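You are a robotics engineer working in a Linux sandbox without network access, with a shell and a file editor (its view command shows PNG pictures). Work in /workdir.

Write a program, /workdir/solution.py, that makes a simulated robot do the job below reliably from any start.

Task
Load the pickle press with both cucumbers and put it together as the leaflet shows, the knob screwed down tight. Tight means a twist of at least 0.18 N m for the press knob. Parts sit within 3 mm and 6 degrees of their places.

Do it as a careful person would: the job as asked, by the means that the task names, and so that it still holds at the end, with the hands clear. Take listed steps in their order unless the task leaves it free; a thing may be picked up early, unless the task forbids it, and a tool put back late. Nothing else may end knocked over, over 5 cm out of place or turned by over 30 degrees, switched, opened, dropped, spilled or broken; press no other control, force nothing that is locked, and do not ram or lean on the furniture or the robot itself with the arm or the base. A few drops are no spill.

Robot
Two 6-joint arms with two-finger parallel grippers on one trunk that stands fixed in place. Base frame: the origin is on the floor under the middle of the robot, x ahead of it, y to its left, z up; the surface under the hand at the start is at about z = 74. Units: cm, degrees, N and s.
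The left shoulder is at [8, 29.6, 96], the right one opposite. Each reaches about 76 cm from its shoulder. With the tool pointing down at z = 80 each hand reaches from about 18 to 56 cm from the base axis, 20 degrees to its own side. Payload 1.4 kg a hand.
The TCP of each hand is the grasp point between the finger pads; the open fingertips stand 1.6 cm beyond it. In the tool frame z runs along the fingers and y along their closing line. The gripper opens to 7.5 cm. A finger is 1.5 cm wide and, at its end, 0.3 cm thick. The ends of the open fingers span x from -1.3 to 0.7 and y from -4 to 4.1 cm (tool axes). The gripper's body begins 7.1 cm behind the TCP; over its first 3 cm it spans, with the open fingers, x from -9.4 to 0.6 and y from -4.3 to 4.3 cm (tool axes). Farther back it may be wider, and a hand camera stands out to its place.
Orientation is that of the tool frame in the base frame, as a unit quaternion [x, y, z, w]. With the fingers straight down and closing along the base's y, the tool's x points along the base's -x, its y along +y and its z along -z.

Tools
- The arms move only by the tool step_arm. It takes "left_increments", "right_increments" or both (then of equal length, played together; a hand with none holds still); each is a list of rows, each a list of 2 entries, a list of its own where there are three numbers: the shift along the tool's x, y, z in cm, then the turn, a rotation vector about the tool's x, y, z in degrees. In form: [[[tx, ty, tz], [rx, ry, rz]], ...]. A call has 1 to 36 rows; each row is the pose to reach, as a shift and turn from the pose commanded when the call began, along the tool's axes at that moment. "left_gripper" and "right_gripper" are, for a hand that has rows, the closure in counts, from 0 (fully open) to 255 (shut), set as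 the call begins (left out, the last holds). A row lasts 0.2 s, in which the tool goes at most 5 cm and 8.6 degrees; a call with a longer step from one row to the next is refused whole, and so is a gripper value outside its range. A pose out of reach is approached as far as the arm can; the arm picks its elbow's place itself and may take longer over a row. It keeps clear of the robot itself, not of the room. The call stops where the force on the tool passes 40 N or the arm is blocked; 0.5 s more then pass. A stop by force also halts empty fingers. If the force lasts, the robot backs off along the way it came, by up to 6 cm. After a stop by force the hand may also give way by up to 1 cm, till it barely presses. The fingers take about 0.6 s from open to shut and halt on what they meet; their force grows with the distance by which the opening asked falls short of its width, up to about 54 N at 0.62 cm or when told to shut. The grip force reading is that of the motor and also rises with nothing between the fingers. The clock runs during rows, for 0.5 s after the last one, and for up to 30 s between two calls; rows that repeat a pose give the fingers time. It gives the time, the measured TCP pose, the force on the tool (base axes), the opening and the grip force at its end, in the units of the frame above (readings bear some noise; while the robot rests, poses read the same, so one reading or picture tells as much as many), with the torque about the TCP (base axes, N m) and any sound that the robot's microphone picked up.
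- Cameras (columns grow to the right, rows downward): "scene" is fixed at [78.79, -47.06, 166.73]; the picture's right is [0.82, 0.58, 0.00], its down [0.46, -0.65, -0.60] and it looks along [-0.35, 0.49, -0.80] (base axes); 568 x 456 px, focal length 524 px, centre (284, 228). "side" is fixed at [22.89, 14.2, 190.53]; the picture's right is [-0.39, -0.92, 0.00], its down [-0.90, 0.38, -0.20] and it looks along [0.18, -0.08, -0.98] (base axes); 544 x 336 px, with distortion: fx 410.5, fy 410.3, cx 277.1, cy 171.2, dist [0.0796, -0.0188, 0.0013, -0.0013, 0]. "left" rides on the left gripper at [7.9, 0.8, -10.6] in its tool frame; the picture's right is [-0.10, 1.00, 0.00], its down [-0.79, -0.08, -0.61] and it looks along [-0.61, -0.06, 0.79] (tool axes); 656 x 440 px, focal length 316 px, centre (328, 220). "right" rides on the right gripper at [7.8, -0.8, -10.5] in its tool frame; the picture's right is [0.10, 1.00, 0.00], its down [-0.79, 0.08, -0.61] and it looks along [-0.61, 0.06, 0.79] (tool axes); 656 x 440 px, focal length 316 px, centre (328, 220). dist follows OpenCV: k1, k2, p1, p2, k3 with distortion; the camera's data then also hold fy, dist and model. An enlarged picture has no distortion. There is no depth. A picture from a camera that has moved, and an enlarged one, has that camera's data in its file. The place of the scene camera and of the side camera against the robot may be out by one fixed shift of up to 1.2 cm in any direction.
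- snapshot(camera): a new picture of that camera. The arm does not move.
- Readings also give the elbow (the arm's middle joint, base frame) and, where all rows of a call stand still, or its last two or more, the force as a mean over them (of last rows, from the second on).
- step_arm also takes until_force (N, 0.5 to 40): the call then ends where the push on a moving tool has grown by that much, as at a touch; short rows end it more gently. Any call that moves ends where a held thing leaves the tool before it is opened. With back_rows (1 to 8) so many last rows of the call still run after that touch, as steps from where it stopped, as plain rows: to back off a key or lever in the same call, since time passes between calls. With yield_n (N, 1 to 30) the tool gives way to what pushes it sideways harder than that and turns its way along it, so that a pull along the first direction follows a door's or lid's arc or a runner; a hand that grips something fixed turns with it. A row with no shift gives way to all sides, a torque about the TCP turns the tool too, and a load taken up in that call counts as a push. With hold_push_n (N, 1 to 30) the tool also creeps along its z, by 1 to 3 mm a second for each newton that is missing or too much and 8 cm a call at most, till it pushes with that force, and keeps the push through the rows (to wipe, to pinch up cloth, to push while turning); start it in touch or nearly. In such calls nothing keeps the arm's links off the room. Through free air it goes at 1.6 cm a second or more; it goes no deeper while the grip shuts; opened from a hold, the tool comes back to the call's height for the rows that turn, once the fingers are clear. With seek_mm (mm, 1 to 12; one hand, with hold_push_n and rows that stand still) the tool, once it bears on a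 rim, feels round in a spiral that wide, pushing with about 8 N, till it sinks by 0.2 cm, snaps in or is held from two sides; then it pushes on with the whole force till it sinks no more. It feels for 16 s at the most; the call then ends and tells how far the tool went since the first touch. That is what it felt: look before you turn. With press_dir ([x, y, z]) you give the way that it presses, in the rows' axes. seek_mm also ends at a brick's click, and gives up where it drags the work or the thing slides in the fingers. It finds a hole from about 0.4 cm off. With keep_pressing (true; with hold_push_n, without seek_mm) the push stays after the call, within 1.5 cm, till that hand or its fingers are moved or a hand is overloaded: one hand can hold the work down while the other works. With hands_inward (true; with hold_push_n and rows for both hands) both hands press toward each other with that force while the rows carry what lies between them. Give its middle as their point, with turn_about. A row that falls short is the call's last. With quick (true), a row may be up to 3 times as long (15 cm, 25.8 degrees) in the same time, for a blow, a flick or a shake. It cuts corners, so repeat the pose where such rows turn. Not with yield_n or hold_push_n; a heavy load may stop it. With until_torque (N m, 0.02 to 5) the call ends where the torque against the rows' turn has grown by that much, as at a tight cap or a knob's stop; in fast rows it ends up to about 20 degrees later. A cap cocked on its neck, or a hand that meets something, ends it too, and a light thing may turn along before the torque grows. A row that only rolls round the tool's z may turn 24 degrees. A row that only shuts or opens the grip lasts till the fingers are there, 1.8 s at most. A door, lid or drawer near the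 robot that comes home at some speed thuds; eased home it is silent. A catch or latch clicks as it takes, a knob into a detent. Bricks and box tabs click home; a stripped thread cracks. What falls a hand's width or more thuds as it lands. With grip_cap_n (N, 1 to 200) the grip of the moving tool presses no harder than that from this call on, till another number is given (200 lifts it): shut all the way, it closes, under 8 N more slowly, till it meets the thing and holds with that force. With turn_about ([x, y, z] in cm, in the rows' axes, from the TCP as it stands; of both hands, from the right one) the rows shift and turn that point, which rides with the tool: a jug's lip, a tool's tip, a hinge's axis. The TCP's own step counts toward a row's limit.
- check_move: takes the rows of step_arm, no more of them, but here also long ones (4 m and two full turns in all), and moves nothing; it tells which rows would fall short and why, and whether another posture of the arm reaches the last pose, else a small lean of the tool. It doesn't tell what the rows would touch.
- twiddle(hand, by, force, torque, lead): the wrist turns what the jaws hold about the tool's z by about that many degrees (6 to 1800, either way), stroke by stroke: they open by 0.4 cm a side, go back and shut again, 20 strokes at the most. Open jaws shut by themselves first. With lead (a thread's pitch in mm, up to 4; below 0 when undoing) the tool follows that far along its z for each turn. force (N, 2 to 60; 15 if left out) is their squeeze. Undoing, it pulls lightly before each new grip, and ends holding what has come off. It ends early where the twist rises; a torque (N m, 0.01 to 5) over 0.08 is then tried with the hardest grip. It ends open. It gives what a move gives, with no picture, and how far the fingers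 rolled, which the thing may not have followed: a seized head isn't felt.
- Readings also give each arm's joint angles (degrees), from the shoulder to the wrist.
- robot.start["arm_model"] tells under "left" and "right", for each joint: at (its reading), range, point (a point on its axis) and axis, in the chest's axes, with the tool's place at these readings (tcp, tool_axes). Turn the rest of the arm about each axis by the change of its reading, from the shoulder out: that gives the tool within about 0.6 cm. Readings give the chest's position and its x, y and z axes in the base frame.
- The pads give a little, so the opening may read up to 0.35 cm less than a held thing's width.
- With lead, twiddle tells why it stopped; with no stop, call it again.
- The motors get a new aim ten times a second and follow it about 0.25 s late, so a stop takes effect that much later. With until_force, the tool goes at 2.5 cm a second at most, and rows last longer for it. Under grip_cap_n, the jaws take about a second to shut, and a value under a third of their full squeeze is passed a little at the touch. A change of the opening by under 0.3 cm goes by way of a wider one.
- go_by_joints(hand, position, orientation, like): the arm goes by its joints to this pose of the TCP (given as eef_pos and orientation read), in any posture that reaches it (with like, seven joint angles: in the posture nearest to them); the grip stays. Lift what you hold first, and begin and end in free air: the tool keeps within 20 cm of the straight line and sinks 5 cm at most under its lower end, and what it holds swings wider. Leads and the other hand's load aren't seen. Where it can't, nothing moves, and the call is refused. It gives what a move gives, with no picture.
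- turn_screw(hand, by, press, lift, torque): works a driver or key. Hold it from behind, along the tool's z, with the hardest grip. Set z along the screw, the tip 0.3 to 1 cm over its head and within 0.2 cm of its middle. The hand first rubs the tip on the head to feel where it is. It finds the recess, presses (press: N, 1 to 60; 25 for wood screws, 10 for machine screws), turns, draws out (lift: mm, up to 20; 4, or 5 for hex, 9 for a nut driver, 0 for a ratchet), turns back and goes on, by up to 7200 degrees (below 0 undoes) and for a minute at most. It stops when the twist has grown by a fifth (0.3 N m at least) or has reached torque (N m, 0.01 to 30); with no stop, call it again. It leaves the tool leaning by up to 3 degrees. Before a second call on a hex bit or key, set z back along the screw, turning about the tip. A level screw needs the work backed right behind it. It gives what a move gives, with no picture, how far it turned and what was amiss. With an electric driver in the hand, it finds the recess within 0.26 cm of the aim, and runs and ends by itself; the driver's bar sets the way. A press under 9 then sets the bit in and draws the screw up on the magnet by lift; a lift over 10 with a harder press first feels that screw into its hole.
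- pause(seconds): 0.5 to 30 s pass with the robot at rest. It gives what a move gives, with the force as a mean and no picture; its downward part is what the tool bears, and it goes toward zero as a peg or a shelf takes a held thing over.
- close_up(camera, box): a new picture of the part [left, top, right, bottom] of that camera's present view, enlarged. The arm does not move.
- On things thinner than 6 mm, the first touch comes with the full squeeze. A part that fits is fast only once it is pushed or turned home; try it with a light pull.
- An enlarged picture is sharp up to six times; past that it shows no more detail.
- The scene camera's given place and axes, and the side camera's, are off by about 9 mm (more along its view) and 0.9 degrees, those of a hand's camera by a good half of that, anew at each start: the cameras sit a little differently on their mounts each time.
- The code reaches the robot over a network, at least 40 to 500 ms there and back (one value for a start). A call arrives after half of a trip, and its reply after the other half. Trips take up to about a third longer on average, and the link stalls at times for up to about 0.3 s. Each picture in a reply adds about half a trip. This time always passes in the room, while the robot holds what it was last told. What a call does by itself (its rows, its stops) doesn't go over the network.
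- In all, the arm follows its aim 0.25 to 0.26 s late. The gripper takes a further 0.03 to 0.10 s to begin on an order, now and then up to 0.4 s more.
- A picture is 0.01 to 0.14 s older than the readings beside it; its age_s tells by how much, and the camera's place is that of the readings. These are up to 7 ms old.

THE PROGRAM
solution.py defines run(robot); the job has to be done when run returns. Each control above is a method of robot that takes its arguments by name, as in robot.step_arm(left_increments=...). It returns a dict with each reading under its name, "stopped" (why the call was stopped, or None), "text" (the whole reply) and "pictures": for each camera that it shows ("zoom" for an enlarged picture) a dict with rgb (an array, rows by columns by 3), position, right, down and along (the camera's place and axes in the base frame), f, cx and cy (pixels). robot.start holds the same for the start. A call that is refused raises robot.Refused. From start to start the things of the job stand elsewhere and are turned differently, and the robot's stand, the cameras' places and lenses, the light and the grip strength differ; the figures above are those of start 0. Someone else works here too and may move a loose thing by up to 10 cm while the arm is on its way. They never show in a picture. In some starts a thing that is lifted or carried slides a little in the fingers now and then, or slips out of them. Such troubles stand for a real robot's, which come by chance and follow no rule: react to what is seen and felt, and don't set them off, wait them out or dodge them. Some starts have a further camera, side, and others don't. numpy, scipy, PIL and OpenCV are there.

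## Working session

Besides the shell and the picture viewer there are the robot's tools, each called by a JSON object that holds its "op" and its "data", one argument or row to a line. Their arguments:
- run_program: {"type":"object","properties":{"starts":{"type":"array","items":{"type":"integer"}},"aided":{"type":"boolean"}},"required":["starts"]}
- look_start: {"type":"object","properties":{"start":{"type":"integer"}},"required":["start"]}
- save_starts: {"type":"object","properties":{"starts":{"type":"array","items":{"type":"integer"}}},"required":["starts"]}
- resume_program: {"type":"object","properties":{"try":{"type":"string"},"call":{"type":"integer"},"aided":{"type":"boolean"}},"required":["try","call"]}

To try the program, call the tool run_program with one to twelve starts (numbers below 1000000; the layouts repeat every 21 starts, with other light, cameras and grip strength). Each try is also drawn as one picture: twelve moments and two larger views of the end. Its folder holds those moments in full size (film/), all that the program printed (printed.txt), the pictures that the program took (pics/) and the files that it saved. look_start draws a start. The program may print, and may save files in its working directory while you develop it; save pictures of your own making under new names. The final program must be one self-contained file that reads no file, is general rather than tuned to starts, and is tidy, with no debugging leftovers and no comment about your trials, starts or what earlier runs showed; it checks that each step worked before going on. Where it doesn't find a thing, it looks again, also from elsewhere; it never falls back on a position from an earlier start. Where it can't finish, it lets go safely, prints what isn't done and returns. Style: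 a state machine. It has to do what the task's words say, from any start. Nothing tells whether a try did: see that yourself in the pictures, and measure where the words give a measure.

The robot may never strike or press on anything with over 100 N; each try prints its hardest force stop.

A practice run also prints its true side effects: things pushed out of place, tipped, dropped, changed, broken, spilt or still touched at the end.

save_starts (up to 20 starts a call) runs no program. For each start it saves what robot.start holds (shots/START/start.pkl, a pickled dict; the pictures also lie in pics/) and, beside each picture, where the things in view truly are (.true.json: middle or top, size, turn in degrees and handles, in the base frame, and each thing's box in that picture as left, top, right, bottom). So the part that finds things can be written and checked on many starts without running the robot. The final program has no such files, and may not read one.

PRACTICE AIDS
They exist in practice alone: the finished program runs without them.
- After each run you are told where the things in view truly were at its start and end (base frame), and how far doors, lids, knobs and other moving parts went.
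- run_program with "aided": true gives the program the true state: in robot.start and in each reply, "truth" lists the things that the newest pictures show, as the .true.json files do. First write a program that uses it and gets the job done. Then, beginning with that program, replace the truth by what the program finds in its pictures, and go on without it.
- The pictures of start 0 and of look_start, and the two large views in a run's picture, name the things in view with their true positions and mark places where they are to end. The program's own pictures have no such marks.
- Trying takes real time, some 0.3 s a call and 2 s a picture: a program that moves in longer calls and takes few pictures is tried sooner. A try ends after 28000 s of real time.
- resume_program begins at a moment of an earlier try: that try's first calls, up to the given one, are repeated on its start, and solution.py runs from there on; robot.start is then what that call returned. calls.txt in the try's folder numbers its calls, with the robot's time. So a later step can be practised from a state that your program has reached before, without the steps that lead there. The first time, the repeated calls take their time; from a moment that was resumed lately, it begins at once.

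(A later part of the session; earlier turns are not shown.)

```bash
cd /workdir && cat src/c_models.py src/d_fit.py src/f_calib.py
```

```text
# ---------------------------------------------------------------- outlines of the parts
# An outline is an array of edge samples for a given eye, one to a row: point, tangent, the
# way in which the channel falls, channel, and whether the eye can see the sample.

D = dict(tub_l=9.49, tub_w=6.735, tub_h=5.9, tub_r=1.3, tub_t=0.24, post_r=0.585, post_h=10.0, tip_r=0.48, rib1=1.4, rib2=5.0, rib_z=0.77,
         foot_in=0.14, foot_z=0.19,
         plate_l=8.7, plate_w=5.95, plate_t=0.4, dot_r=0.16, hub_r=1.3, hub_h=2.8, bore=0.645, bore_z=2.8,
         lid_l=9.7, lid_w=6.95, lip_in=0.62, lip_end=1.5, lid_z0=0.63, lid_z1=0.81, collar_r=2.0, collar_h=2.2, lid_bore=1.275, lid_bore_z=2.15,
         sleeve_r=1.184, sleeve_h=2.8, sl_bevel=0.08, sl_bore=0.672, sl_bore_z=2.7,
         knob_r=2.441, knob_lobe=0.125, knob_z0=1.73, knob_z1=3.2, knob_b1=0.16, stem_r=1.2, cuke_r=1.28, cuke_l=6.05, cuke_tip=1.9,
         f0x=0.651,f0y=-0.023,f0z=1.336, f1x=0.790,f1y=0.224,f1z=1.247, f2x=0.768,f2y=0.725,f2z=-1.440, f3x=0.810,f3y=2.294,f3z=-5.280, f4x=0.506,f4y=2.494,f4z=-6.448,
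         f5x=-0.713,f5y=-0.046,f5z=0.968,f6x=-5.315,f6y=0.183,f6z=-4.544)


def edge(points, tangents, outward, channel, seen=True):
    rows = np.empty((len(points), 11))
    rows[:, 0:3], rows[:, 3:6], rows[:, 6:9] = points, tangents, outward
    rows[:, 9], rows[:, 10] = channel, seen
    return rows


def line(start, end, outward, channel, count, seen=True):
    start, end = np.array(start, float), np.array(end, float)
    along = (np.arange(count)[:, None] + 0.5) / count
    return edge(start + along * (end - start), unit(end - start), outward, channel, seen)


def circle(radius, count, lobe=0.0):
    """Points and outward normals of a level circle, or of a six-lobed one."""
    angle = (np.arange(count) + 0.5) * 2 * np.pi / count
    radial = np.c_[np.cos(angle), np.sin(angle), np.zeros(count)]
    radii = (radius + lobe * np.cos(6 * angle))[:, None]
    slope = (6 * lobe * np.sin(6 * angle))[:, None]
    return radial * radii, unit(radial * radii + np.cross(UP, radial) * slope)


def rectangle(half_length, half_width, corner=0.3):
    """Points and outward normals of a level rectangle's sides, without the corners."""
    points, normals = [], []
    for sign in (-1, 1):
        for x in np.linspace(corner - half_length, half_length - corner, 22):
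            points.append([x, sign * half_width, 0])
            normals.append([0, sign, 0])
        for y in np.linspace(corner - half_width, half_width - corner, 16):
            points.append([sign * half_length, y, 0])
            normals.append([sign, 0, 0])
    return np.array(points), np.array(normals, float)


def facing(shape, eye):
    points, normals = shape
    return np.sum((eye - points) * normals, axis=1) > 0


def ring(shape, z, channel, seen=True, sign=1):
    points, normals = shape
    return edge(points + z * UP, np.cross(UP, normals), sign * normals, channel, seen)


def prism(shape, bottom, top, channel, eye):
    """The level edges of an upright prism's silhouette."""
    near = facing(shape, eye)
    return np.vstack([ring(shape, bottom, channel, near == (eye[2] > bottom)),
                      ring(shape, top, channel, near != (eye[2] > top))])


def flanks(radius, bottom, top, channel, eye, count):
    """The two upright edges of a cylinder's silhouette."""
    spread = np.degrees(np.arccos(min(radius / max(norm(eye[:2]), 1e-6), 1.0)))
    sides = [rot_z(bearing(eye) + sign * spread)[:, 0] for sign in (-1, 1)]
    return np.vstack([line(radius * side + bottom * UP, radius * side + top * UP, side, channel, count,
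                           spread > 30) for side in sides])


def under(rows, eye, z, half_size, round_cover=False):
    """Hide the samples that a level cover at the height z keeps from the eye."""
    points = rows[:, :3]
    crossing = (points + (eye - points) * ((z - points[:, 2]) / (eye[2] - points[:, 2] + 1e-9))[:, None])[:, :2]
    reach = np.linalg.norm(crossing / half_size, ord=2 if round_cover else np.inf, axis=1)
    rows[:, 10] *= ~((points[:, 2] < z) & (eye[2] > z) & (reach < 1))
    return rows


def post_outline(eye, bottom):
    tip = circle(D["tip_r"], 16)
    return np.vstack([flanks(D["post_r"], bottom, 9.7, PALE, eye, 16),
                      ring(tip, D["post_h"], PALE, tip[1] @ unit(eye * [1, 1, 0]) < -0.6)])


def wall_outline(eye):
    outer = rectangle(D["tub_l"], D["tub_w"], 1.5)
    inner = rectangle(D["tub_l"] - D["tub_t"], D["tub_w"] - D["tub_t"], 1.5)
    foot = rectangle(D["tub_l"] - D["foot_in"], D["tub_w"] - D["foot_in"], 1.5)
    near = facing(outer, eye)
    steep = np.sum((eye - outer[0]) * outer[1], axis=1) < 0.1 * eye[2]
    return np.vstack([ring(outer, D["tub_h"], GREY, ~near), ring(inner, D["tub_h"], GREY, ~steep, -1),
                      ring(foot, D["foot_z"], GREY, ~steep)[::2]])


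def tub_outline(eye):
    ribs = [line([-6, y, D["rib_z"]], [6, y, D["rib_z"]], [0, 1, 0], RIDGE, 12)
            for y in (-D["rib2"], -D["rib1"], D["rib1"], D["rib2"])]
    return np.vstack([wall_outline(eye), post_outline(eye, 2.0)] + ribs)


def plate_outline(eye):
    dots = np.array([(1.8 * i, 1.8 * j + 0.9, 0) for i in range(-4, 5) for j in range(-3, 3)
                     if abs(i) > 1 or j not in (-1, 0)])
    points, normals = circle(D["dot_r"], 4)
    holes = (dots[:, None] + points).reshape(-1, 3), np.tile(normals, (len(dots), 1))
    holes = under(ring(holes, D["plate_t"], DARK, norm(eye) < 60), eye, D["hub_h"], D["hub_r"] + 0.2, True)
    return np.vstack([ring(rectangle(D["plate_l"], D["plate_w"]), D["plate_t"], LIGHT),
                      ring(circle(D["bore"], 16), D["bore_z"], DARK), holes])


def lid_outline(eye):
    """Seen from low down, the lip under the lid's near edges stands out below them."""
    points, normals = shape = rectangle(D["lid_l"], D["lid_w"])
    near = facing(shape, eye)
    low = facing((points + D["lid_z0"] * UP, normals * D["lid_z0"] - UP * D["lip_in"]), eye)
    lip = rectangle(D["lid_l"] - D["lip_in"], D["lid_w"] - D["lip_in"], D["lip_end"])
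    return np.vstack([ring(shape, D["lid_z1"], RED, ~near), ring(shape, D["lid_z0"], RED, near & ~low),
                      ring(lip, 0, RED, low), ring(circle(D["lid_bore"], 32), D["lid_bore_z"], RED, norm(eye) > 35, -1)])


def bevelled(shape, z, bevel, way, channel, eye):
    """The silhouette at an upright prism's bevelled top (way 1) or foot (way -1)."""
    points, normals = shape
    on_end = facing((points + z * UP, normals + way * UP), eye) != (way > 0)
    points = points - bevel * np.where(on_end[:, None], normals, way * UP)
    return ring((points, normals), z, channel, facing(shape, eye) != (way > 0))


def sleeve_outline(eye):
    """Close to the hand, the sleeve's top mirrors it and shows no colour."""
    shape, far = circle(D["sleeve_r"], 40), norm(eye) > 21
    top = [bevelled(shape, D["sleeve_h"], D["sl_bevel"], 1, YELLOW, eye),
           ring(circle(D["sl_bore"], 24), D["sl_bore_z"], YELLOW, True, -1)]
    return np.vstack([bevelled(shape, 0, D["sl_bevel"], -1, YELLOW, eye),
                      flanks(D["sleeve_r"], 0.1, 2.7 if far else 1.3, YELLOW, eye, 10)] + (top if far else []))


def knob_outline(eye):
    stem, head = circle(D["stem_r"], 32), circle(D["knob_r"], 72, D["knob_lobe"])
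    below = np.vstack([ring(stem, 0, GREY, facing(stem, eye)), flanks(D["stem_r"], 0.1, 1.8, GREY, eye, 6)])
    return np.vstack([ring(head, D["knob_z0"], PALE, facing(head, eye)),
                      bevelled(head, D["knob_z1"], D["knob_b1"], 1, PALE, eye),
                      under(below, eye, D["knob_z0"], 2.65, True)])


def cucumber_outline(eye):
    side = unit(np.cross([1, 0, 0], eye))
    toward = np.cross(side, [1, 0, 0])
    offset = min(D["cuke_r"] / norm(eye[1:]), 0.9)
    tip = np.array([D["cuke_tip"], D["cuke_r"], D["cuke_r"]])
    angle = np.radians(np.linspace(-60, 60, 7))[:, None]
    rows = []
    for sign in (-1, 1):
        out = sign * side * np.sqrt(1 - offset ** 2) + toward * offset
        end = np.array([sign * D["cuke_l"], 0, 0])
        rows.append(line(D["cuke_r"] * out - end, D["cuke_r"] * out + end, out, GREEN, 20))
        sight = unit((eye - end) / tip)
        cap = sign * np.cos(angle) * np.cross(sight, side) + np.sin(angle) * side
        rows.append(edge(end + tip * cap, tip * np.cross(sight, cap), cap, GREEN))
    return np.vstack(rows)


def finger_outline(opening):
    rows = []
    for sign in (-1, 1):
        v = [np.array([D[f"f{i}x"], sign * (D[f"f{i}y"] + opening / 2), D[f"f{i}z"]]) for i in range(7)]
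        out = np.array([0, sign, 0])
        rows += [line(v[0], v[1], [1, 0, 1], DARK, 4), line(v[1], v[2], out, DARK, 14), line(v[2], v[3], out, DARK, 14),
                 line(v[3], v[4], out, DARK, 4), line(v[0], v[5], -out, DARK, 8), line(v[5], v[6], -out, DARK, 14)]
    return np.vstack(rows)


# ---------------------------------------------------------------- fitting outlines to pictures

class Fit:
    """A pose found in pictures, with the share of the outline in view and the share of that which matched."""

    def __init__(self, frame, match=0.0, in_view=0.0, spread=None):
        self.frame, self.match, self.in_view = frame, match, in_view
        self.spread = np.full(6, np.inf) if spread is None else spread

    def good(self, match=0.6, in_view=0.45):
        return self.match >= match and self.in_view >= in_view


def projected_outline(view, outline, frame):
    """Points, channels, pixels and outward pixel normals of the samples that face the camera."""
    rows = outline(apply(inv(frame), view.eye))
    rows = rows[rows[:, 10] > 0]
    pixels = view.project(apply(frame, rows[:, :3]))
    along = unit(view.project(apply(frame, rows[:, :3] + 0.02 * rows[:, 3:6])) - pixels)
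    outward = view.project(apply(frame, rows[:, :3] + 0.02 * rows[:, 6:9])) - pixels
    normals = np.c_[-along[:, 1], along[:, 0]]
    normals *= np.where(np.sum(normals * outward, axis=1) < 0, -1, 1)[:, None]
    return rows[:, :3], rows[:, 9].astype(int), pixels, normals


def find_edges(view, outline, frame, reach):
    """Search across the outline, up to reach pixels each way, for the edge that each sample stands for."""
    points, channels, pixels, normals = projected_outline(view, outline, frame)
    offsets = np.arange(-np.ceil(reach) - 1, np.ceil(reach) + 2)
    along = np.c_[-normals[:, 1], normals[:, 0]]
    grid = (pixels[:, None, None] + offsets[None, :, None, None] * normals[:, None, None]
            + np.array([-2.0, 0, 2.0])[None, None, :, None] * along[:, None, None])
    response = np.zeros((len(points), len(offsets)))
    for channel in np.unique(channels):
        pick = channels == channel
        image, at, across = view.channels[channel], grid[pick], normals[pick, None, None]
        if channel == RIDGE:
            width = max(2.0, 0.25 * view.scale(frame[:3, 3]))
            sides = [sample(image, at + sign * width * across).mean(axis=2) for sign in (-1, 1)]
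            response[pick] = sample(image, at).mean(axis=2) - 0.5 * (np.maximum(*sides) + np.mean(sides, axis=0))
        else:
            response[pick] = (sample(image, at - 1.2 * across) - sample(image, at + 1.2 * across)).mean(axis=2)
    response[channels == EITHER] = np.abs(response[channels == EITHER])
    middle = response[:, 1:-1]
    peaks = (middle >= response[:, :-2]) & (middle > response[:, 2:])
    best = np.argmax(middle * peaks * np.exp(-0.7 * (offsets[1:-1] / reach) ** 2), axis=1)
    index = np.arange(len(points))
    before, peak, after = (response[index, best + k] for k in range(3))
    shift = offsets[best + 1] + np.clip(0.5 * (after - before) / np.maximum(2 * peak - before - after, 1e-6), -1, 1)
    targets = pixels + shift[:, None] * normals
    in_view = view.shows(pixels)
    found = in_view & view.shows(targets) & peaks[index, best] & (peak > 0.025)
    return points[found], targets[found], normals[found], np.minimum(peak[found] / 0.08, 1.0), in_view


def slack_of(outline):
    """How far (cm) the edges may seem off: a cucumber's glossy rim mirrors what is behind it."""
    return 0.08 if outline(np.ones(3))[0, 9] == GREEN else 0.005


def solve_pose(matches, frame, prior, sigma, slack):
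    """Robust least squares on matches (view, points, pixels, normals, weights, tolerance in pixels).

    All edges of a view may lie too far in or out together, by about slack cm.
    """
    stiffness = np.diag(1 / np.asarray(sigma, float) ** 2)
    for _ in range(4):
        hessian, gradient = stiffness.copy(), stiffness @ difference(prior, frame)
        for view, points, targets, normals, weights, tolerance in matches:
            world = apply(frame, points)
            local = (world - view.eye) @ view.frame[:3, :3]
            depth = np.maximum(local[:, 2:], 0.5)
            slope = np.c_[normals, -np.sum(normals * local[:, :2] / depth, axis=1)] * view.f / depth
            slope = slope @ view.frame[:3, :3].T
            jacobian = np.c_[slope, np.radians(np.cross(world - frame[:3, 3], slope))]
            residual = np.sum((targets - view.project(world)) * normals, axis=1)
            bias = 0.0
            for _ in range(2):
                weight = weights / tolerance ** 2 / (1 + ((residual - bias) / tolerance) ** 2) ** 2
                total = weight.sum() + 1 / (slack * view.scale(frame[:3, 3])) ** 2
                bias = weight @ residual / total
            common = weight @ jacobian
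            hessian += jacobian.T @ (jacobian * weight[:, None]) - np.outer(common, common) / total
            gradient += jacobian.T @ ((residual - bias) * weight)
        frame = nudged(frame, np.linalg.solve(hessian, gradient))
    return frame, np.sqrt(np.diag(np.linalg.inv(hessian)))


def refine(views, outline, guess, sigma, reach=0.6):
    """Pull the outline onto the edges within reach (cm) of it; sigma is how well the guess is known."""
    frame, spread = guess, None
    for share in (1.0, 0.8, 0.55, 0.35, 0.2, 0.1, 0.0):
        matches = []
        for view in views:
            scale = view.scale(frame[:3, 3])
            pixels = float(np.clip(max(share * reach, 0.055 + slack_of(outline)) * scale, 2.5, 60))
            matches.append((view, *find_edges(view, outline, frame, pixels)[:4], 0.5 * pixels))
        frame, spread = solve_pose(matches, frame, guess, np.asarray(sigma) * (1 + 2 * share), slack_of(outline))
    return judged(views, outline, frame, spread)


def judged(views, outline, frame, spread=None):
    """How well the outline at this pose lies on edges."""
    matched = seen = total = 0
    for view in views:
        tolerance = max(1.2, (0.045 + slack_of(outline)) * view.scale(frame[:3, 3]))
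        points, targets, _, weights, in_view = find_edges(view, outline, frame, 3 * tolerance)
        close = np.linalg.norm(targets - view.project(apply(frame, points)), axis=1) < tolerance
        matched, seen, total = matched + np.sqrt(weights[close]).sum(), seen + in_view.sum(), total + len(in_view)
    return Fit(frame, matched / max(seen, 1), seen / max(total, 1), spread)


def sweep(view, outline, guess, span, step, turns):
    """Try the outline on a level grid round the guess and at each turn; gives the best score and pose."""
    gap = max(1.5, 0.8 * step * view.scale(guess[:3, 3]))
    ticks = np.arange(-np.ceil(span / step), np.ceil(span / step) + 1) * step
    shifts = np.array([[x, y, 0] for x in ticks for y in ticks])
    soft, best = {}, (-np.inf, guess)
    for turn in turns:
        frame = nudged(guess, np.array([0, 0, 0, 0, 0, turn]))
        points, channels, _, normals = (part[::2] for part in projected_outline(view, outline, frame))
        pixels = view.project(apply(frame, points)[:, None] + shifts[None])
        gain = np.zeros(pixels.shape[:2])
        for channel in np.unique(channels):
            if channel not in soft:
                soft[channel] = cv2.GaussianBlur(view.channels[channel], (0, 0), 0.3 * gap)
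            pick = channels == channel
            inner, outer = (sample(soft[channel], pixels[pick] + sign * gap * normals[pick, None]) for sign in (-1, 1))
            gain[pick] = 2 * sample(soft[channel], pixels[pick]) - inner - outer if channel == RIDGE else inner - outer
        shown = view.shows(pixels)
        scores = np.sum(np.tanh(gain / 0.2) * shown, axis=0) / (0.6 * shown.sum(axis=0) + 0.4 * len(points))
        if scores.max() > best[0]:
            best = (float(scores.max()), shifted(frame, shifts[scores.argmax()]))
    return best


# ---------------------------------------------------------------- calibrating the arms

class Calibration:
    """Finds the arms' errors: seen from any posture, a resting part has to come out level and in one place."""

    def __init__(self, arms):
        self.arms = list(arms)
        self.marks = []
        self.sightings = []

    def new_mark(self, frame, height):
        """Enter a part that rests level at a known height; gives its number."""
        rest = levelled(frame)
        rest[2, 3] = height
        self.marks.append([rest, rest.copy()])
        return len(self.marks) - 1

    def add(self, mark, arm, posture, in_tool, spread):
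        far = max(1.0, norm(in_tool[:3, 3] - arm.mount[:3, 3]) / 22)
        sigma = np.hypot(np.array([0.06, 0.06, 0.06, 0.2, 0.2, 0.25]) * far, 2 * spread)
        self.sightings.append((mark, arm, *posture, in_tool, sigma))
        for leniency in (30.0, 8.0, 3.0, 3.0):
            self.improve(leniency)

    def improve(self, leniency):
        count = len(ERROR_MEAN)
        size = 2 * count + 6 * len(self.marks)
        rows = [np.eye(2 * count, size) / np.tile(ERROR_SIGMA, 2)[:, None]]
        misses = [(ERROR_MEAN - arm.errors) / ERROR_SIGMA for arm in self.arms]

        def enter(block, miss, sigma):
            weight = 1 / (sigma * np.sqrt(1 + np.mean((miss / sigma) ** 2) / leniency ** 2))
            rows.append(block * weight[:, None])
            misses.append(miss * weight)

        for mark, (rest, frame) in enumerate(self.marks):
            enter(np.eye(6, size, 2 * count + 6 * mark), difference(rest, frame),
                  np.array([30, 30, 0.04, 0.1, 0.1, 90]))
        for mark, arm, joints, play, in_tool, sigma in self.sightings:
            frame = self.marks[mark][1]
            tool, change = arm.model(joints, play, frame[:3, 3])
            block = -np.eye(6, size, 2 * count + 6 * mark)
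            first = count * self.arms.index(arm)
            block[:, first:first + count] = change
            enter(block, difference(frame, tool @ in_tool), sigma)
        matrix = np.vstack(rows)
        step = np.linalg.solve(matrix.T @ matrix, matrix.T @ np.concatenate(misses))
        for arm, part in zip(self.arms, step[:2 * count].reshape(2, -1)):
            arm.errors += part
        for entry, part in zip(self.marks, step[2 * count:].reshape(-1, 6)):
            entry[1] = nudged(entry[1], part)
```

```bash
cd /workdir && cat src/e_arm.py src/j_moves.py
```

```text
# ---------------------------------------------------------------- the arms

JOINTS = [0, 1, 3, 4, 5, 6]
FULL_OPENING = 7.5
MAX_ROWS = 36
STIFFNESS = np.array([80.0, 80.0, 80.0, 10.0, 10.0, 10.0])    # N m to the radian
FINGERS_DOWN = np.diag([-1.0, 1.0, -1.0])

# What may set the true tool apart from the readings, as mean and spread: joint offsets, sag
# under the arm's weight, backlash, the seat of the arm's base and that of the tool.
ERROR_MEAN = np.r_[np.zeros(6), 0, 0.03, 0.06, 0.2, 0, 0, -0.12, 0, 0, -0.03, -0.08, -0.03, np.zeros(12)]
ERROR_SIGMA = np.r_[0.6, 0.9, 0.9, 2.4, 1.8, 1.8, 0.01, 0.06, 0.1, 0.15, 0.1, 0.01, np.full(6, 0.05),
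                    0.6, 0.5, 0.6, 0.4, 0.9, 0.01, 0.08, 0.08, 0.08, 0.3, 0.3, 0.3]


class Trouble(Exception):
    """A step did not go as it should."""


class Dropped(Trouble):
    """The held thing has left the fingers."""


def angle_about(axis, start, end):
    start, end = (v - axis * (axis @ v) for v in (start, end))
    return np.degrees(np.arctan2(np.linalg.det([axis, start, end]), start @ end))


def tool_axes(heading, tilt):
    """Fingers that close level and point down, swung forward by tilt toward the heading."""
    return rot_z(heading) @ rot([0, -tilt, 0]) @ FINGERS_DOWN


class Chain:
    """Kinematics of one arm: a base turn, three parallel pitches, a wrist swing and a roll."""

    def __init__(self, start, side):
        model = start["arm_model"][side]
        chest = pose(start["chest position"], np.array(start["chest axes"]).T)
        self.home = np.array(model["at"])[JOINTS]
        self.limits = np.array(model["range"])[JOINTS]
        self.points = apply(chest, np.array(model["point"])[JOINTS])
        self.axes = unit(np.array(model["axis"])[JOINTS] @ chest[:3, :3].T)
        self.tool = pose(apply(chest, model["tcp"]), rot(rotvec(chest[:3, :3] @ np.array(model["tool_axes"]).T)))
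        self.base = self.points[0]
        self.wrist = self.points[5] + self.axes[5] * (self.axes[5] @ (self.points[4] - self.points[5]))

    def links(self, joints):
        """Tool pose, and the joints' axes and points."""
        frame, axes, points = np.eye(4), [], []
        for axis, point, angle in zip(self.axes, self.points, joints - self.home):
            axes.append(frame[:3, :3] @ axis)
            points.append(apply(frame, point))
            turn = rot(axis * angle)
            frame = frame @ pose(point - turn @ point, turn)
        return frame @ self.tool, np.array(axes), np.array(points)

    def forward(self, joints):
        return self.links(joints)[0]

    def inverse(self, frame):
        """Joint angles for a tool pose; one that is too far off comes out with the elbow past its stop."""
        turn, pitch, _, _, swing, roll = self.axes
        _, shoulder, elbow, hand, _, _ = self.points
        motion = frame @ inv(self.tool)
        wrist = apply(motion, self.wrist)
        d1 = angle_about(turn, self.wrist - self.base, wrist - self.base)
        back = rot(-d1 * turn)
        rest, wrist = back @ motion[:3, :3], self.base + back @ (wrist - self.base)
        sideways = np.arcsin(np.clip(pitch @ rest @ roll, -1, 1)) - np.arcsin(pitch @ roll)
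        d5 = np.degrees(sideways) * np.sign(np.linalg.det([pitch, swing, roll]))
        swung = rot(d5 * swing)
        total = angle_about(pitch, swung @ roll, rest @ roll)
        pitched = rot(total * pitch)
        d6 = angle_about(roll, swing, (pitched @ swung).T @ rest @ swing)
        upper, lower = elbow - shoulder, hand - elbow
        reach = wrist - pitched @ (self.wrist - hand) - shoulder
        cosine = (reach @ reach - upper @ upper - lower @ lower) / (2 * norm(upper) * norm(lower))
        d3 = np.degrees(np.arccos(np.clip(cosine, -1, 1))) - angle_about(pitch, upper, lower)
        d2 = angle_about(pitch, upper + rot(d3 * pitch) @ lower, reach)
        joints = wrap(self.home + [d1, d2, d3, total - d2 - d3, d5, d6])
        joints[2] -= 100 * max(cosine - 1, 0)
        return joints

    def room(self, joints):
        """Degrees to the nearest joint stop, stretched elbow or shoulder folded back onto the trunk."""
        return min(np.min(joints - self.limits[:, 0]), np.min(self.limits[:, 1] - joints),
                   0.5 * (joints[2] - 20), joints[1] + 25)


class Arm:
    """One arm with its gripper and camera.  Poses going in and out are true ones, not readings."""

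    def __init__(self, link, side):
        self.link, self.side = link, side
        self.sign = 1 if side == "left" else -1
        self.chain = Chain(link.start, side)
        self.errors = ERROR_MEAN.copy()
        self.joints = self.chain.home
        self.play = np.zeros(6)
        self.read(link.start)
        self.command = self.chain.forward(self.joints)
        self.friction = np.array([0.25, 1.2, 0.7, 0.6, 0.62, 0.62])
        self.droop = np.zeros(6)
        self.heading = np.zeros(6)
        self.given_mount = inv(self.chain.tool) @ camera_frame(link.start["pictures"][side])
        self.mount = self.given_mount
        self.holding = False

    def read(self, reply):
        """Take in a reply; the finely read tool position sharpens the coarsely read joint angles."""
        joints = np.array(reply[self.side + "_joint angles"])[JOINTS]
        frame, axes, points = self.chain.links(joints)
        jacobian = np.radians(np.cross(axes, frame[:3, 3] - points)).T
        miss = reply[self.side + "_eef_pos"] - frame[:3, 3]
        self.note_joints(joints + jacobian.T @ np.linalg.solve(jacobian @ jacobian.T + 0.05 * np.eye(3), miss))
        self.opening = reply[self.side + "_gripper_width"]
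        self.torque = np.array(reply[self.side + "_torque"])

    def note_joints(self, joints):
        self.play = np.clip(self.play + (joints - self.joints) / 0.15, -1, 1)
        self.joints = joints

    def model(self, joints, play, about=None):
        """True tool pose at these readings; with a point, also how its pose changes with each error."""
        frame, axes, points = self.chain.links(joints)
        masses = [(1.2, apply(frame, [-4, 0, -13]), 6), (1.6, 0.25 * points[2] + 0.75 * points[3], 3),
                  (1.4, 0.5 * (points[1] + points[2]), 2)]
        load = sum(0.098 * mass * np.sum(np.cross(UP, at - points) * axes, axis=1) * (np.arange(6) < carried_by)
                   for mass, at, carried_by in masses)
        offset, sag, backlash, base, tool = self.errors.reshape(5, 6)
        seat = pose(self.chain.base)
        frame = (nudged(seat, base) @ inv(seat) @ self.chain.forward(joints + offset + sag * load + backlash * play)
                 @ nudged(np.eye(4), tool))
        if about is None:
            return frame

        def turns(directions, centres):
            return np.c_[np.radians(np.cross(directions, about - centres)), directions]

        by_joint, own = turns(axes, points), frame[:3, :3].T
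        return frame, np.vstack([by_joint, by_joint * load[:, None], by_joint * play[:, None],
                                 np.eye(3, 6), turns(np.eye(3), self.chain.base),
                                 own @ np.eye(3, 6), turns(own, frame[:3, 3])]).T

    @property
    def frame(self):
        return self.model(self.joints, self.play)

    def joints_for(self, frame, play=None, rounds=3):
        aim = frame
        for _ in range(rounds):
            joints = self.chain.inverse(aim)
            truly = self.model(joints, self.play if play is None else play)
            aim = frame @ inv(truly) @ self.chain.forward(joints)
        return self.chain.inverse(aim)

    def reach_to(self, point):
        return norm((point - self.chain.base)[:2])

    def follow(self, path, rest=2, free=True, push=None, **options):
        """Run through joint angles, a row each, leading every joint by its friction.

        In free air, what is still missing at the end corrects the friction and droop.  A push gives
        for each row a further lead of the joints, with which the tool bears on something.
        """
        aims, anchor, play, last = [], self.joints.copy(), self.play, self.joints
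        for index, joints in enumerate(path):
            ahead = path[min(index + 1, len(path) - 1)] - anchor
            step = np.where(np.abs(joints - anchor) > 0.08, joints - anchor, ahead)
            moving = np.abs(step) > 0.08
            self.heading = np.where(moving, np.sign(step), self.heading)
            anchor = np.where(moving, joints, anchor)
            play, last = np.clip(play + (joints - last) / 0.15, -1, 1), joints
            aim = joints + self.heading * self.friction + self.droop + (0 if push is None else push[index])
            aims.append(np.clip(aim, self.chain.limits[:, 0] + 0.3, self.chain.limits[:, 1] - 0.3))
        travelled = np.ptp(np.vstack([self.joints, *path]), axis=0)
        self.send([self.chain.forward(aim) for aim in aims + aims[-1:] * rest], **options)
        if free:
            self.play = play
            miss = np.clip(path[-1] - self.joints, -0.7, 0.7) * (travelled > 0.5)
            self.friction = np.clip(self.friction + 0.2 * miss * self.heading, 0.1, [0.7, 2.0, 1.4, 1.2, 1.1, 1.1])
            self.droop += 0.25 * miss

    def send(self, frames, **options):
        step = difference(frames[0], self.command)
        count = int(max(norm(step[:3]) / 3, norm(step[3:]) / 6)) + 1
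        frames = [nudged(self.command, step * k / count) for k in range(1, count)] + frames
        for first in range(0, len(frames), MAX_ROWS):
            batch = frames[first:first + MAX_ROWS]
            steps = [inv(self.command) @ frame for frame in batch]
            rows = [[step[:3, 3].tolist(), rotvec(step[:3, :3]).tolist()] for step in steps]
            reply = self.link.call("step_arm", **{self.side + "_increments": rows}, **options)
            self.command = batch[-1]
            if reply["stopped"] or "out of reach" in reply["text"]:
                note("STOP", reply["stopped"], [l for l in reply["text"].split("\n") if "out of reach" in l])
                self.regain_command(reply)
                self.check_hold(reply)
                raise Trouble(f"the {self.side} arm stopped short ({reply['stopped'] or 'out of reach'})")
            self.check_hold(reply)

    def check_hold(self, reply):
        if self.holding and (self.opening < 0.25 or "left the tool" in (reply["stopped"] or "")):
            self.holding = False
            raise Dropped(f"it slipped out of the {self.side} hand")

    def regain_command(self, reply):
        """After a stop the robot is commanded to where it stands; after any other shortfall, make that so."""
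        if "now the measured one" not in reply["text"]:
            reply = self.link.call("pause", seconds=0.5)
            self.link.call("go_by_joints", hand=self.side, position=reply[self.side + "_eef_pos"],
                           orientation=reply[self.side + "_orientation"], like=reply[self.side + "_joint angles"])
        self.command = pose(reply[self.side + "_eef_pos"],
                            Rotation.from_quat(reply[self.side + "_orientation"]).as_matrix())
        self.heading = np.zeros(6)

    def swing_path(self, start, goal):
        """Rows along a straight run in joint space, eased at both ends."""
        probes = [self.chain.forward(start + share * (goal - start)) for share in np.linspace(0, 1, 7)]
        steps = np.array([difference(b, a) for a, b in zip(probes, probes[1:])])
        rows = 6 * max(np.linalg.norm(steps[:, :3], axis=1).max() / 3.2,
                       np.linalg.norm(steps[:, 3:], axis=1).max() / 6.0, np.abs(goal - start).max() / 48)
        ticks = np.arange(int(np.ceil(rows)) + 3) + 0.3
        speed = np.minimum(np.minimum(ticks, ticks[::-1]) / 2, 1)
        return [start + share * (goal - start) for share in np.cumsum(speed) / speed.sum()]

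    def line_path(self, start, goal, speed):
        step = difference(goal, start)
        count = max(2, int(np.ceil(max(norm(step[:3]) / (0.2 * speed), norm(step[3:]) / 3.0))))
        path = [self.joints_for(nudged(start, step * (k + 1) / count)) for k in range(count)]
        if min(self.chain.room(joints) for joints in path) < -2:
            raise Trouble(f"the {self.side} arm cannot reach that far")
        return path

    def line_to(self, goal, speed=5.0, start=None, **options):
        self.follow(self.line_path(self.frame if start is None else start, goal, speed), **options)

    def home_in(self, start, goal, speed=2.0, last=1.2):
        """Go along a line, halting shortly before its end to make up for what the joints lag by then."""
        step = difference(start, goal)
        halt = nudged(goal, step * last / norm(step[:3]))
        path = self.line_path(start, halt, speed)
        self.follow(path, rest=1, free=False)
        lag = np.clip(path[-1] - self.joints, -0.8, 0.8)
        path = self.line_path(halt, goal, speed)
        self.follow(path, free=False, push=[lag] * len(path))

    def bearing_down(self, joints, force):
        """The lead of the joints with which the tool presses straight down with that force."""
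        frame, axes, points = self.chain.links(joints)
        return np.degrees(-0.01 * force * np.cross(axes, frame[:3, 3] - points)[:, 2] / STIFFNESS)

    def shoulder_step(self, joints, rise):
        """The turn of the shoulder alone that makes the tool rise that much."""
        frame, axes, points = self.chain.links(joints)
        return np.eye(6)[1] * np.degrees(rise / np.cross(axes[1], frame[:3, 3] - points[1])[2])

    def poised(self, goal, height):
        """The pose at that height from which a dip leads to the goal."""
        joints = self.joints_for(goal)
        return self.model(joints + self.shoulder_step(joints, height), self.play)

    def trim(self, goal, point, tolerance=0.04, tries=8):
        """Aim by the wrist alone, so that a dip of the shoulder will bring a point of the tool to its goal.

        The joints stick and slip, so each try takes a run-up, and only with the joints that are still off.
        """
        for remaining in range(tries, -1, -1):
            place = apply(self.frame, point)
            frame, change = self.model(self.joints, self.play, place)
            miss = np.r_[apply(goal, point) - place, difference(goal, frame)[5]]
            step = np.zeros(6)
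            step[3:] = np.linalg.solve(change[np.ix_([0, 1, 2, 5], [1, 3, 4, 5])], miss)[1:]
            note("   trim", miss.round(2), step[3:].round(2))
            step *= np.abs(step) * [0, 0, 0, 0.31, 0.31, 0.16] > tolerance
            self.heading = np.zeros(6)
            if not step.any() or not remaining:
                return
            if np.abs(step).max() > 5:
                raise Trouble(f"the {self.side} hand is held off its way")
            joints, run_up = self.joints + step, np.sign(step) * np.maximum(np.abs(step), 0.6)
            self.follow([joints - share * run_up for share in (1, 1, 0.7, 0.4, 0.2, 0)], rest=1)

    def dip(self, depth):
        """Lower the tool by the shoulder alone, which keeps the other joints stuck where they were trimmed."""
        step = self.shoulder_step(self.joints, -depth)
        self.follow([self.joints + share * step for share in np.linspace(0, 1, 7)[1:]], free=False)

    def set_opening(self, opening, rows=3, **options):
        closure = int(np.clip(round(255 * (1 - opening / FULL_OPENING)), 0, 255))
        self.holding = False
        self.send([self.command] * rows, **{self.side + "_gripper": closure}, **options)

    def squeeze(self, force):
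        self.set_opening(0.0, rows=7, grip_cap_n=force)

    def bodies(self):
        """Corners of the convex pieces of the hand and the arm."""
        frame, points = self.frame, self.chain.links(self.joints)[2]
        limb = box_corners((-3.5, -3.5, -3.5), (3.5, 3.5, 3.5))
        return ([apply(frame, piece) for piece in hand_pieces(self.opening)]
                + [np.vstack([points[k] + limb, points[k + 1] + limb]) for k in (1, 2, 3)])


def hand_pieces(opening):
    """Corners of the hand's convex pieces in the tool frame: two for each finger, their rail, wrist and camera."""
    finger = np.array([(0.8, -0.05, 1.5), (0.8, 0.3, 1.5), (-0.8, -0.05, 1.2), (-0.8, 0.3, 1.2),
                       (0.8, 0, -1.4), (0.8, 0.8, -1.4), (-2.9, 0, -1.4), (-2.9, 0.8, -1.4),
                       (0.8, 2.4, -5.3), (0.6, 2.6, -6.5), (0.6, 0, -6.5), (-7.0, 0, -6.5), (-9.4, 0.5, -5.5),
                       (-9.4, 2.5, -5.5)]) + [0, opening / 2, 0]
    camera = np.array([(-1, 0.5, -11.7), (-1, 0.5, -13), (8.9, 2.1, -9.9), (10.2, 2.1, -11.8), (8.4, 2.1, -13.3)])
    return [piece * [1, sign, 1] for sign in (-1, 1) for piece in (finger[:8], finger[4:])] + [
        box_corners((-9.4, -4.5, -10.5), (0.6, 4.5, -6.5)), box_corners((-7.8, -3.3, -24), (-1.2, 3.3, -10)),
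        np.vstack([camera, camera * [1, -1, 1]])]


def box_corners(low, high):
    return np.array(np.meshgrid(*zip(low, high)), float).reshape(3, -1).T


def camera_frame(picture):
    return pose(picture["position"], rot(rotvec(np.array([picture[k] for k in ("right", "down", "along")]).T)))


class Link:
    """The robot's controls; keeps the arms' readings fresh."""

    def __init__(self, robot):
        self.robot, self.start = robot, robot.start
        self.arms = {side: Arm(self, side) for side in ("left", "right")}

    def call(self, control, **arguments):
        count_call()
        try:
            reply = getattr(self.robot, control)(**arguments)
        except self.robot.Refused as refusal:
            raise Trouble(f"{control} was refused: {refusal}") from None
        keep_truth(reply)
        if "left_eef_pos" in reply:
            for arm in self.arms.values():
                arm.read(reply)
        return reply



# ---------------------------------------------------------------- moving about

def travel(arm, goal):
    """Go to a pose: straight if it is close by, else up, across and down."""
    start = arm.frame
    step = difference(goal, start)
    if norm(step[:2]) < 3.0 and norm(step[3:]) < 12.0:
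        arm.line_to(goal, 8.0)
        return
    up, over = (highest(arm, end) for end in (start, goal))
    path = arm.line_path(start, up, 9.0) if up[2, 3] > start[2, 3] + 0.5 else []
    path += arm.swing_path(path[-1] if path else arm.joints, arm.joints_for(over))
    if over[2, 3] > goal[2, 3] + 0.05:
        path += arm.line_path(over, goal, 7.0)
    arm.follow(path)


def highest(arm, frame):
    """The pose at travelling height over this one; at the end of the arm's reach it is drawn in a little."""
    inward = unit((arm.chain.base - frame[:3, 3]) * [1, 1, 0])
    for draw in range(0, 9):
        above = nudged(raised(frame), np.r_[0.5 * draw * inward, 1.5 * draw * np.cross(UP, inward)])
        if arm.chain.room(arm.joints_for(above)) > 0.5:
            return above if frame[2, 3] < TRAVEL_Z else frame
    return frame


def own_side(arm, position, heading, tilt):
    """A pose given for the left arm, mirrored for the right one."""
    return pose(np.array(position) * [1, arm.sign, 1], tool_axes(arm.sign * heading, tilt))


def park(arm):
    goal = own_side(arm, (26, 42, 98), 30, 3)
    if norm(difference(goal, arm.frame)[:3]) > 3:
        travel(arm, goal)
```

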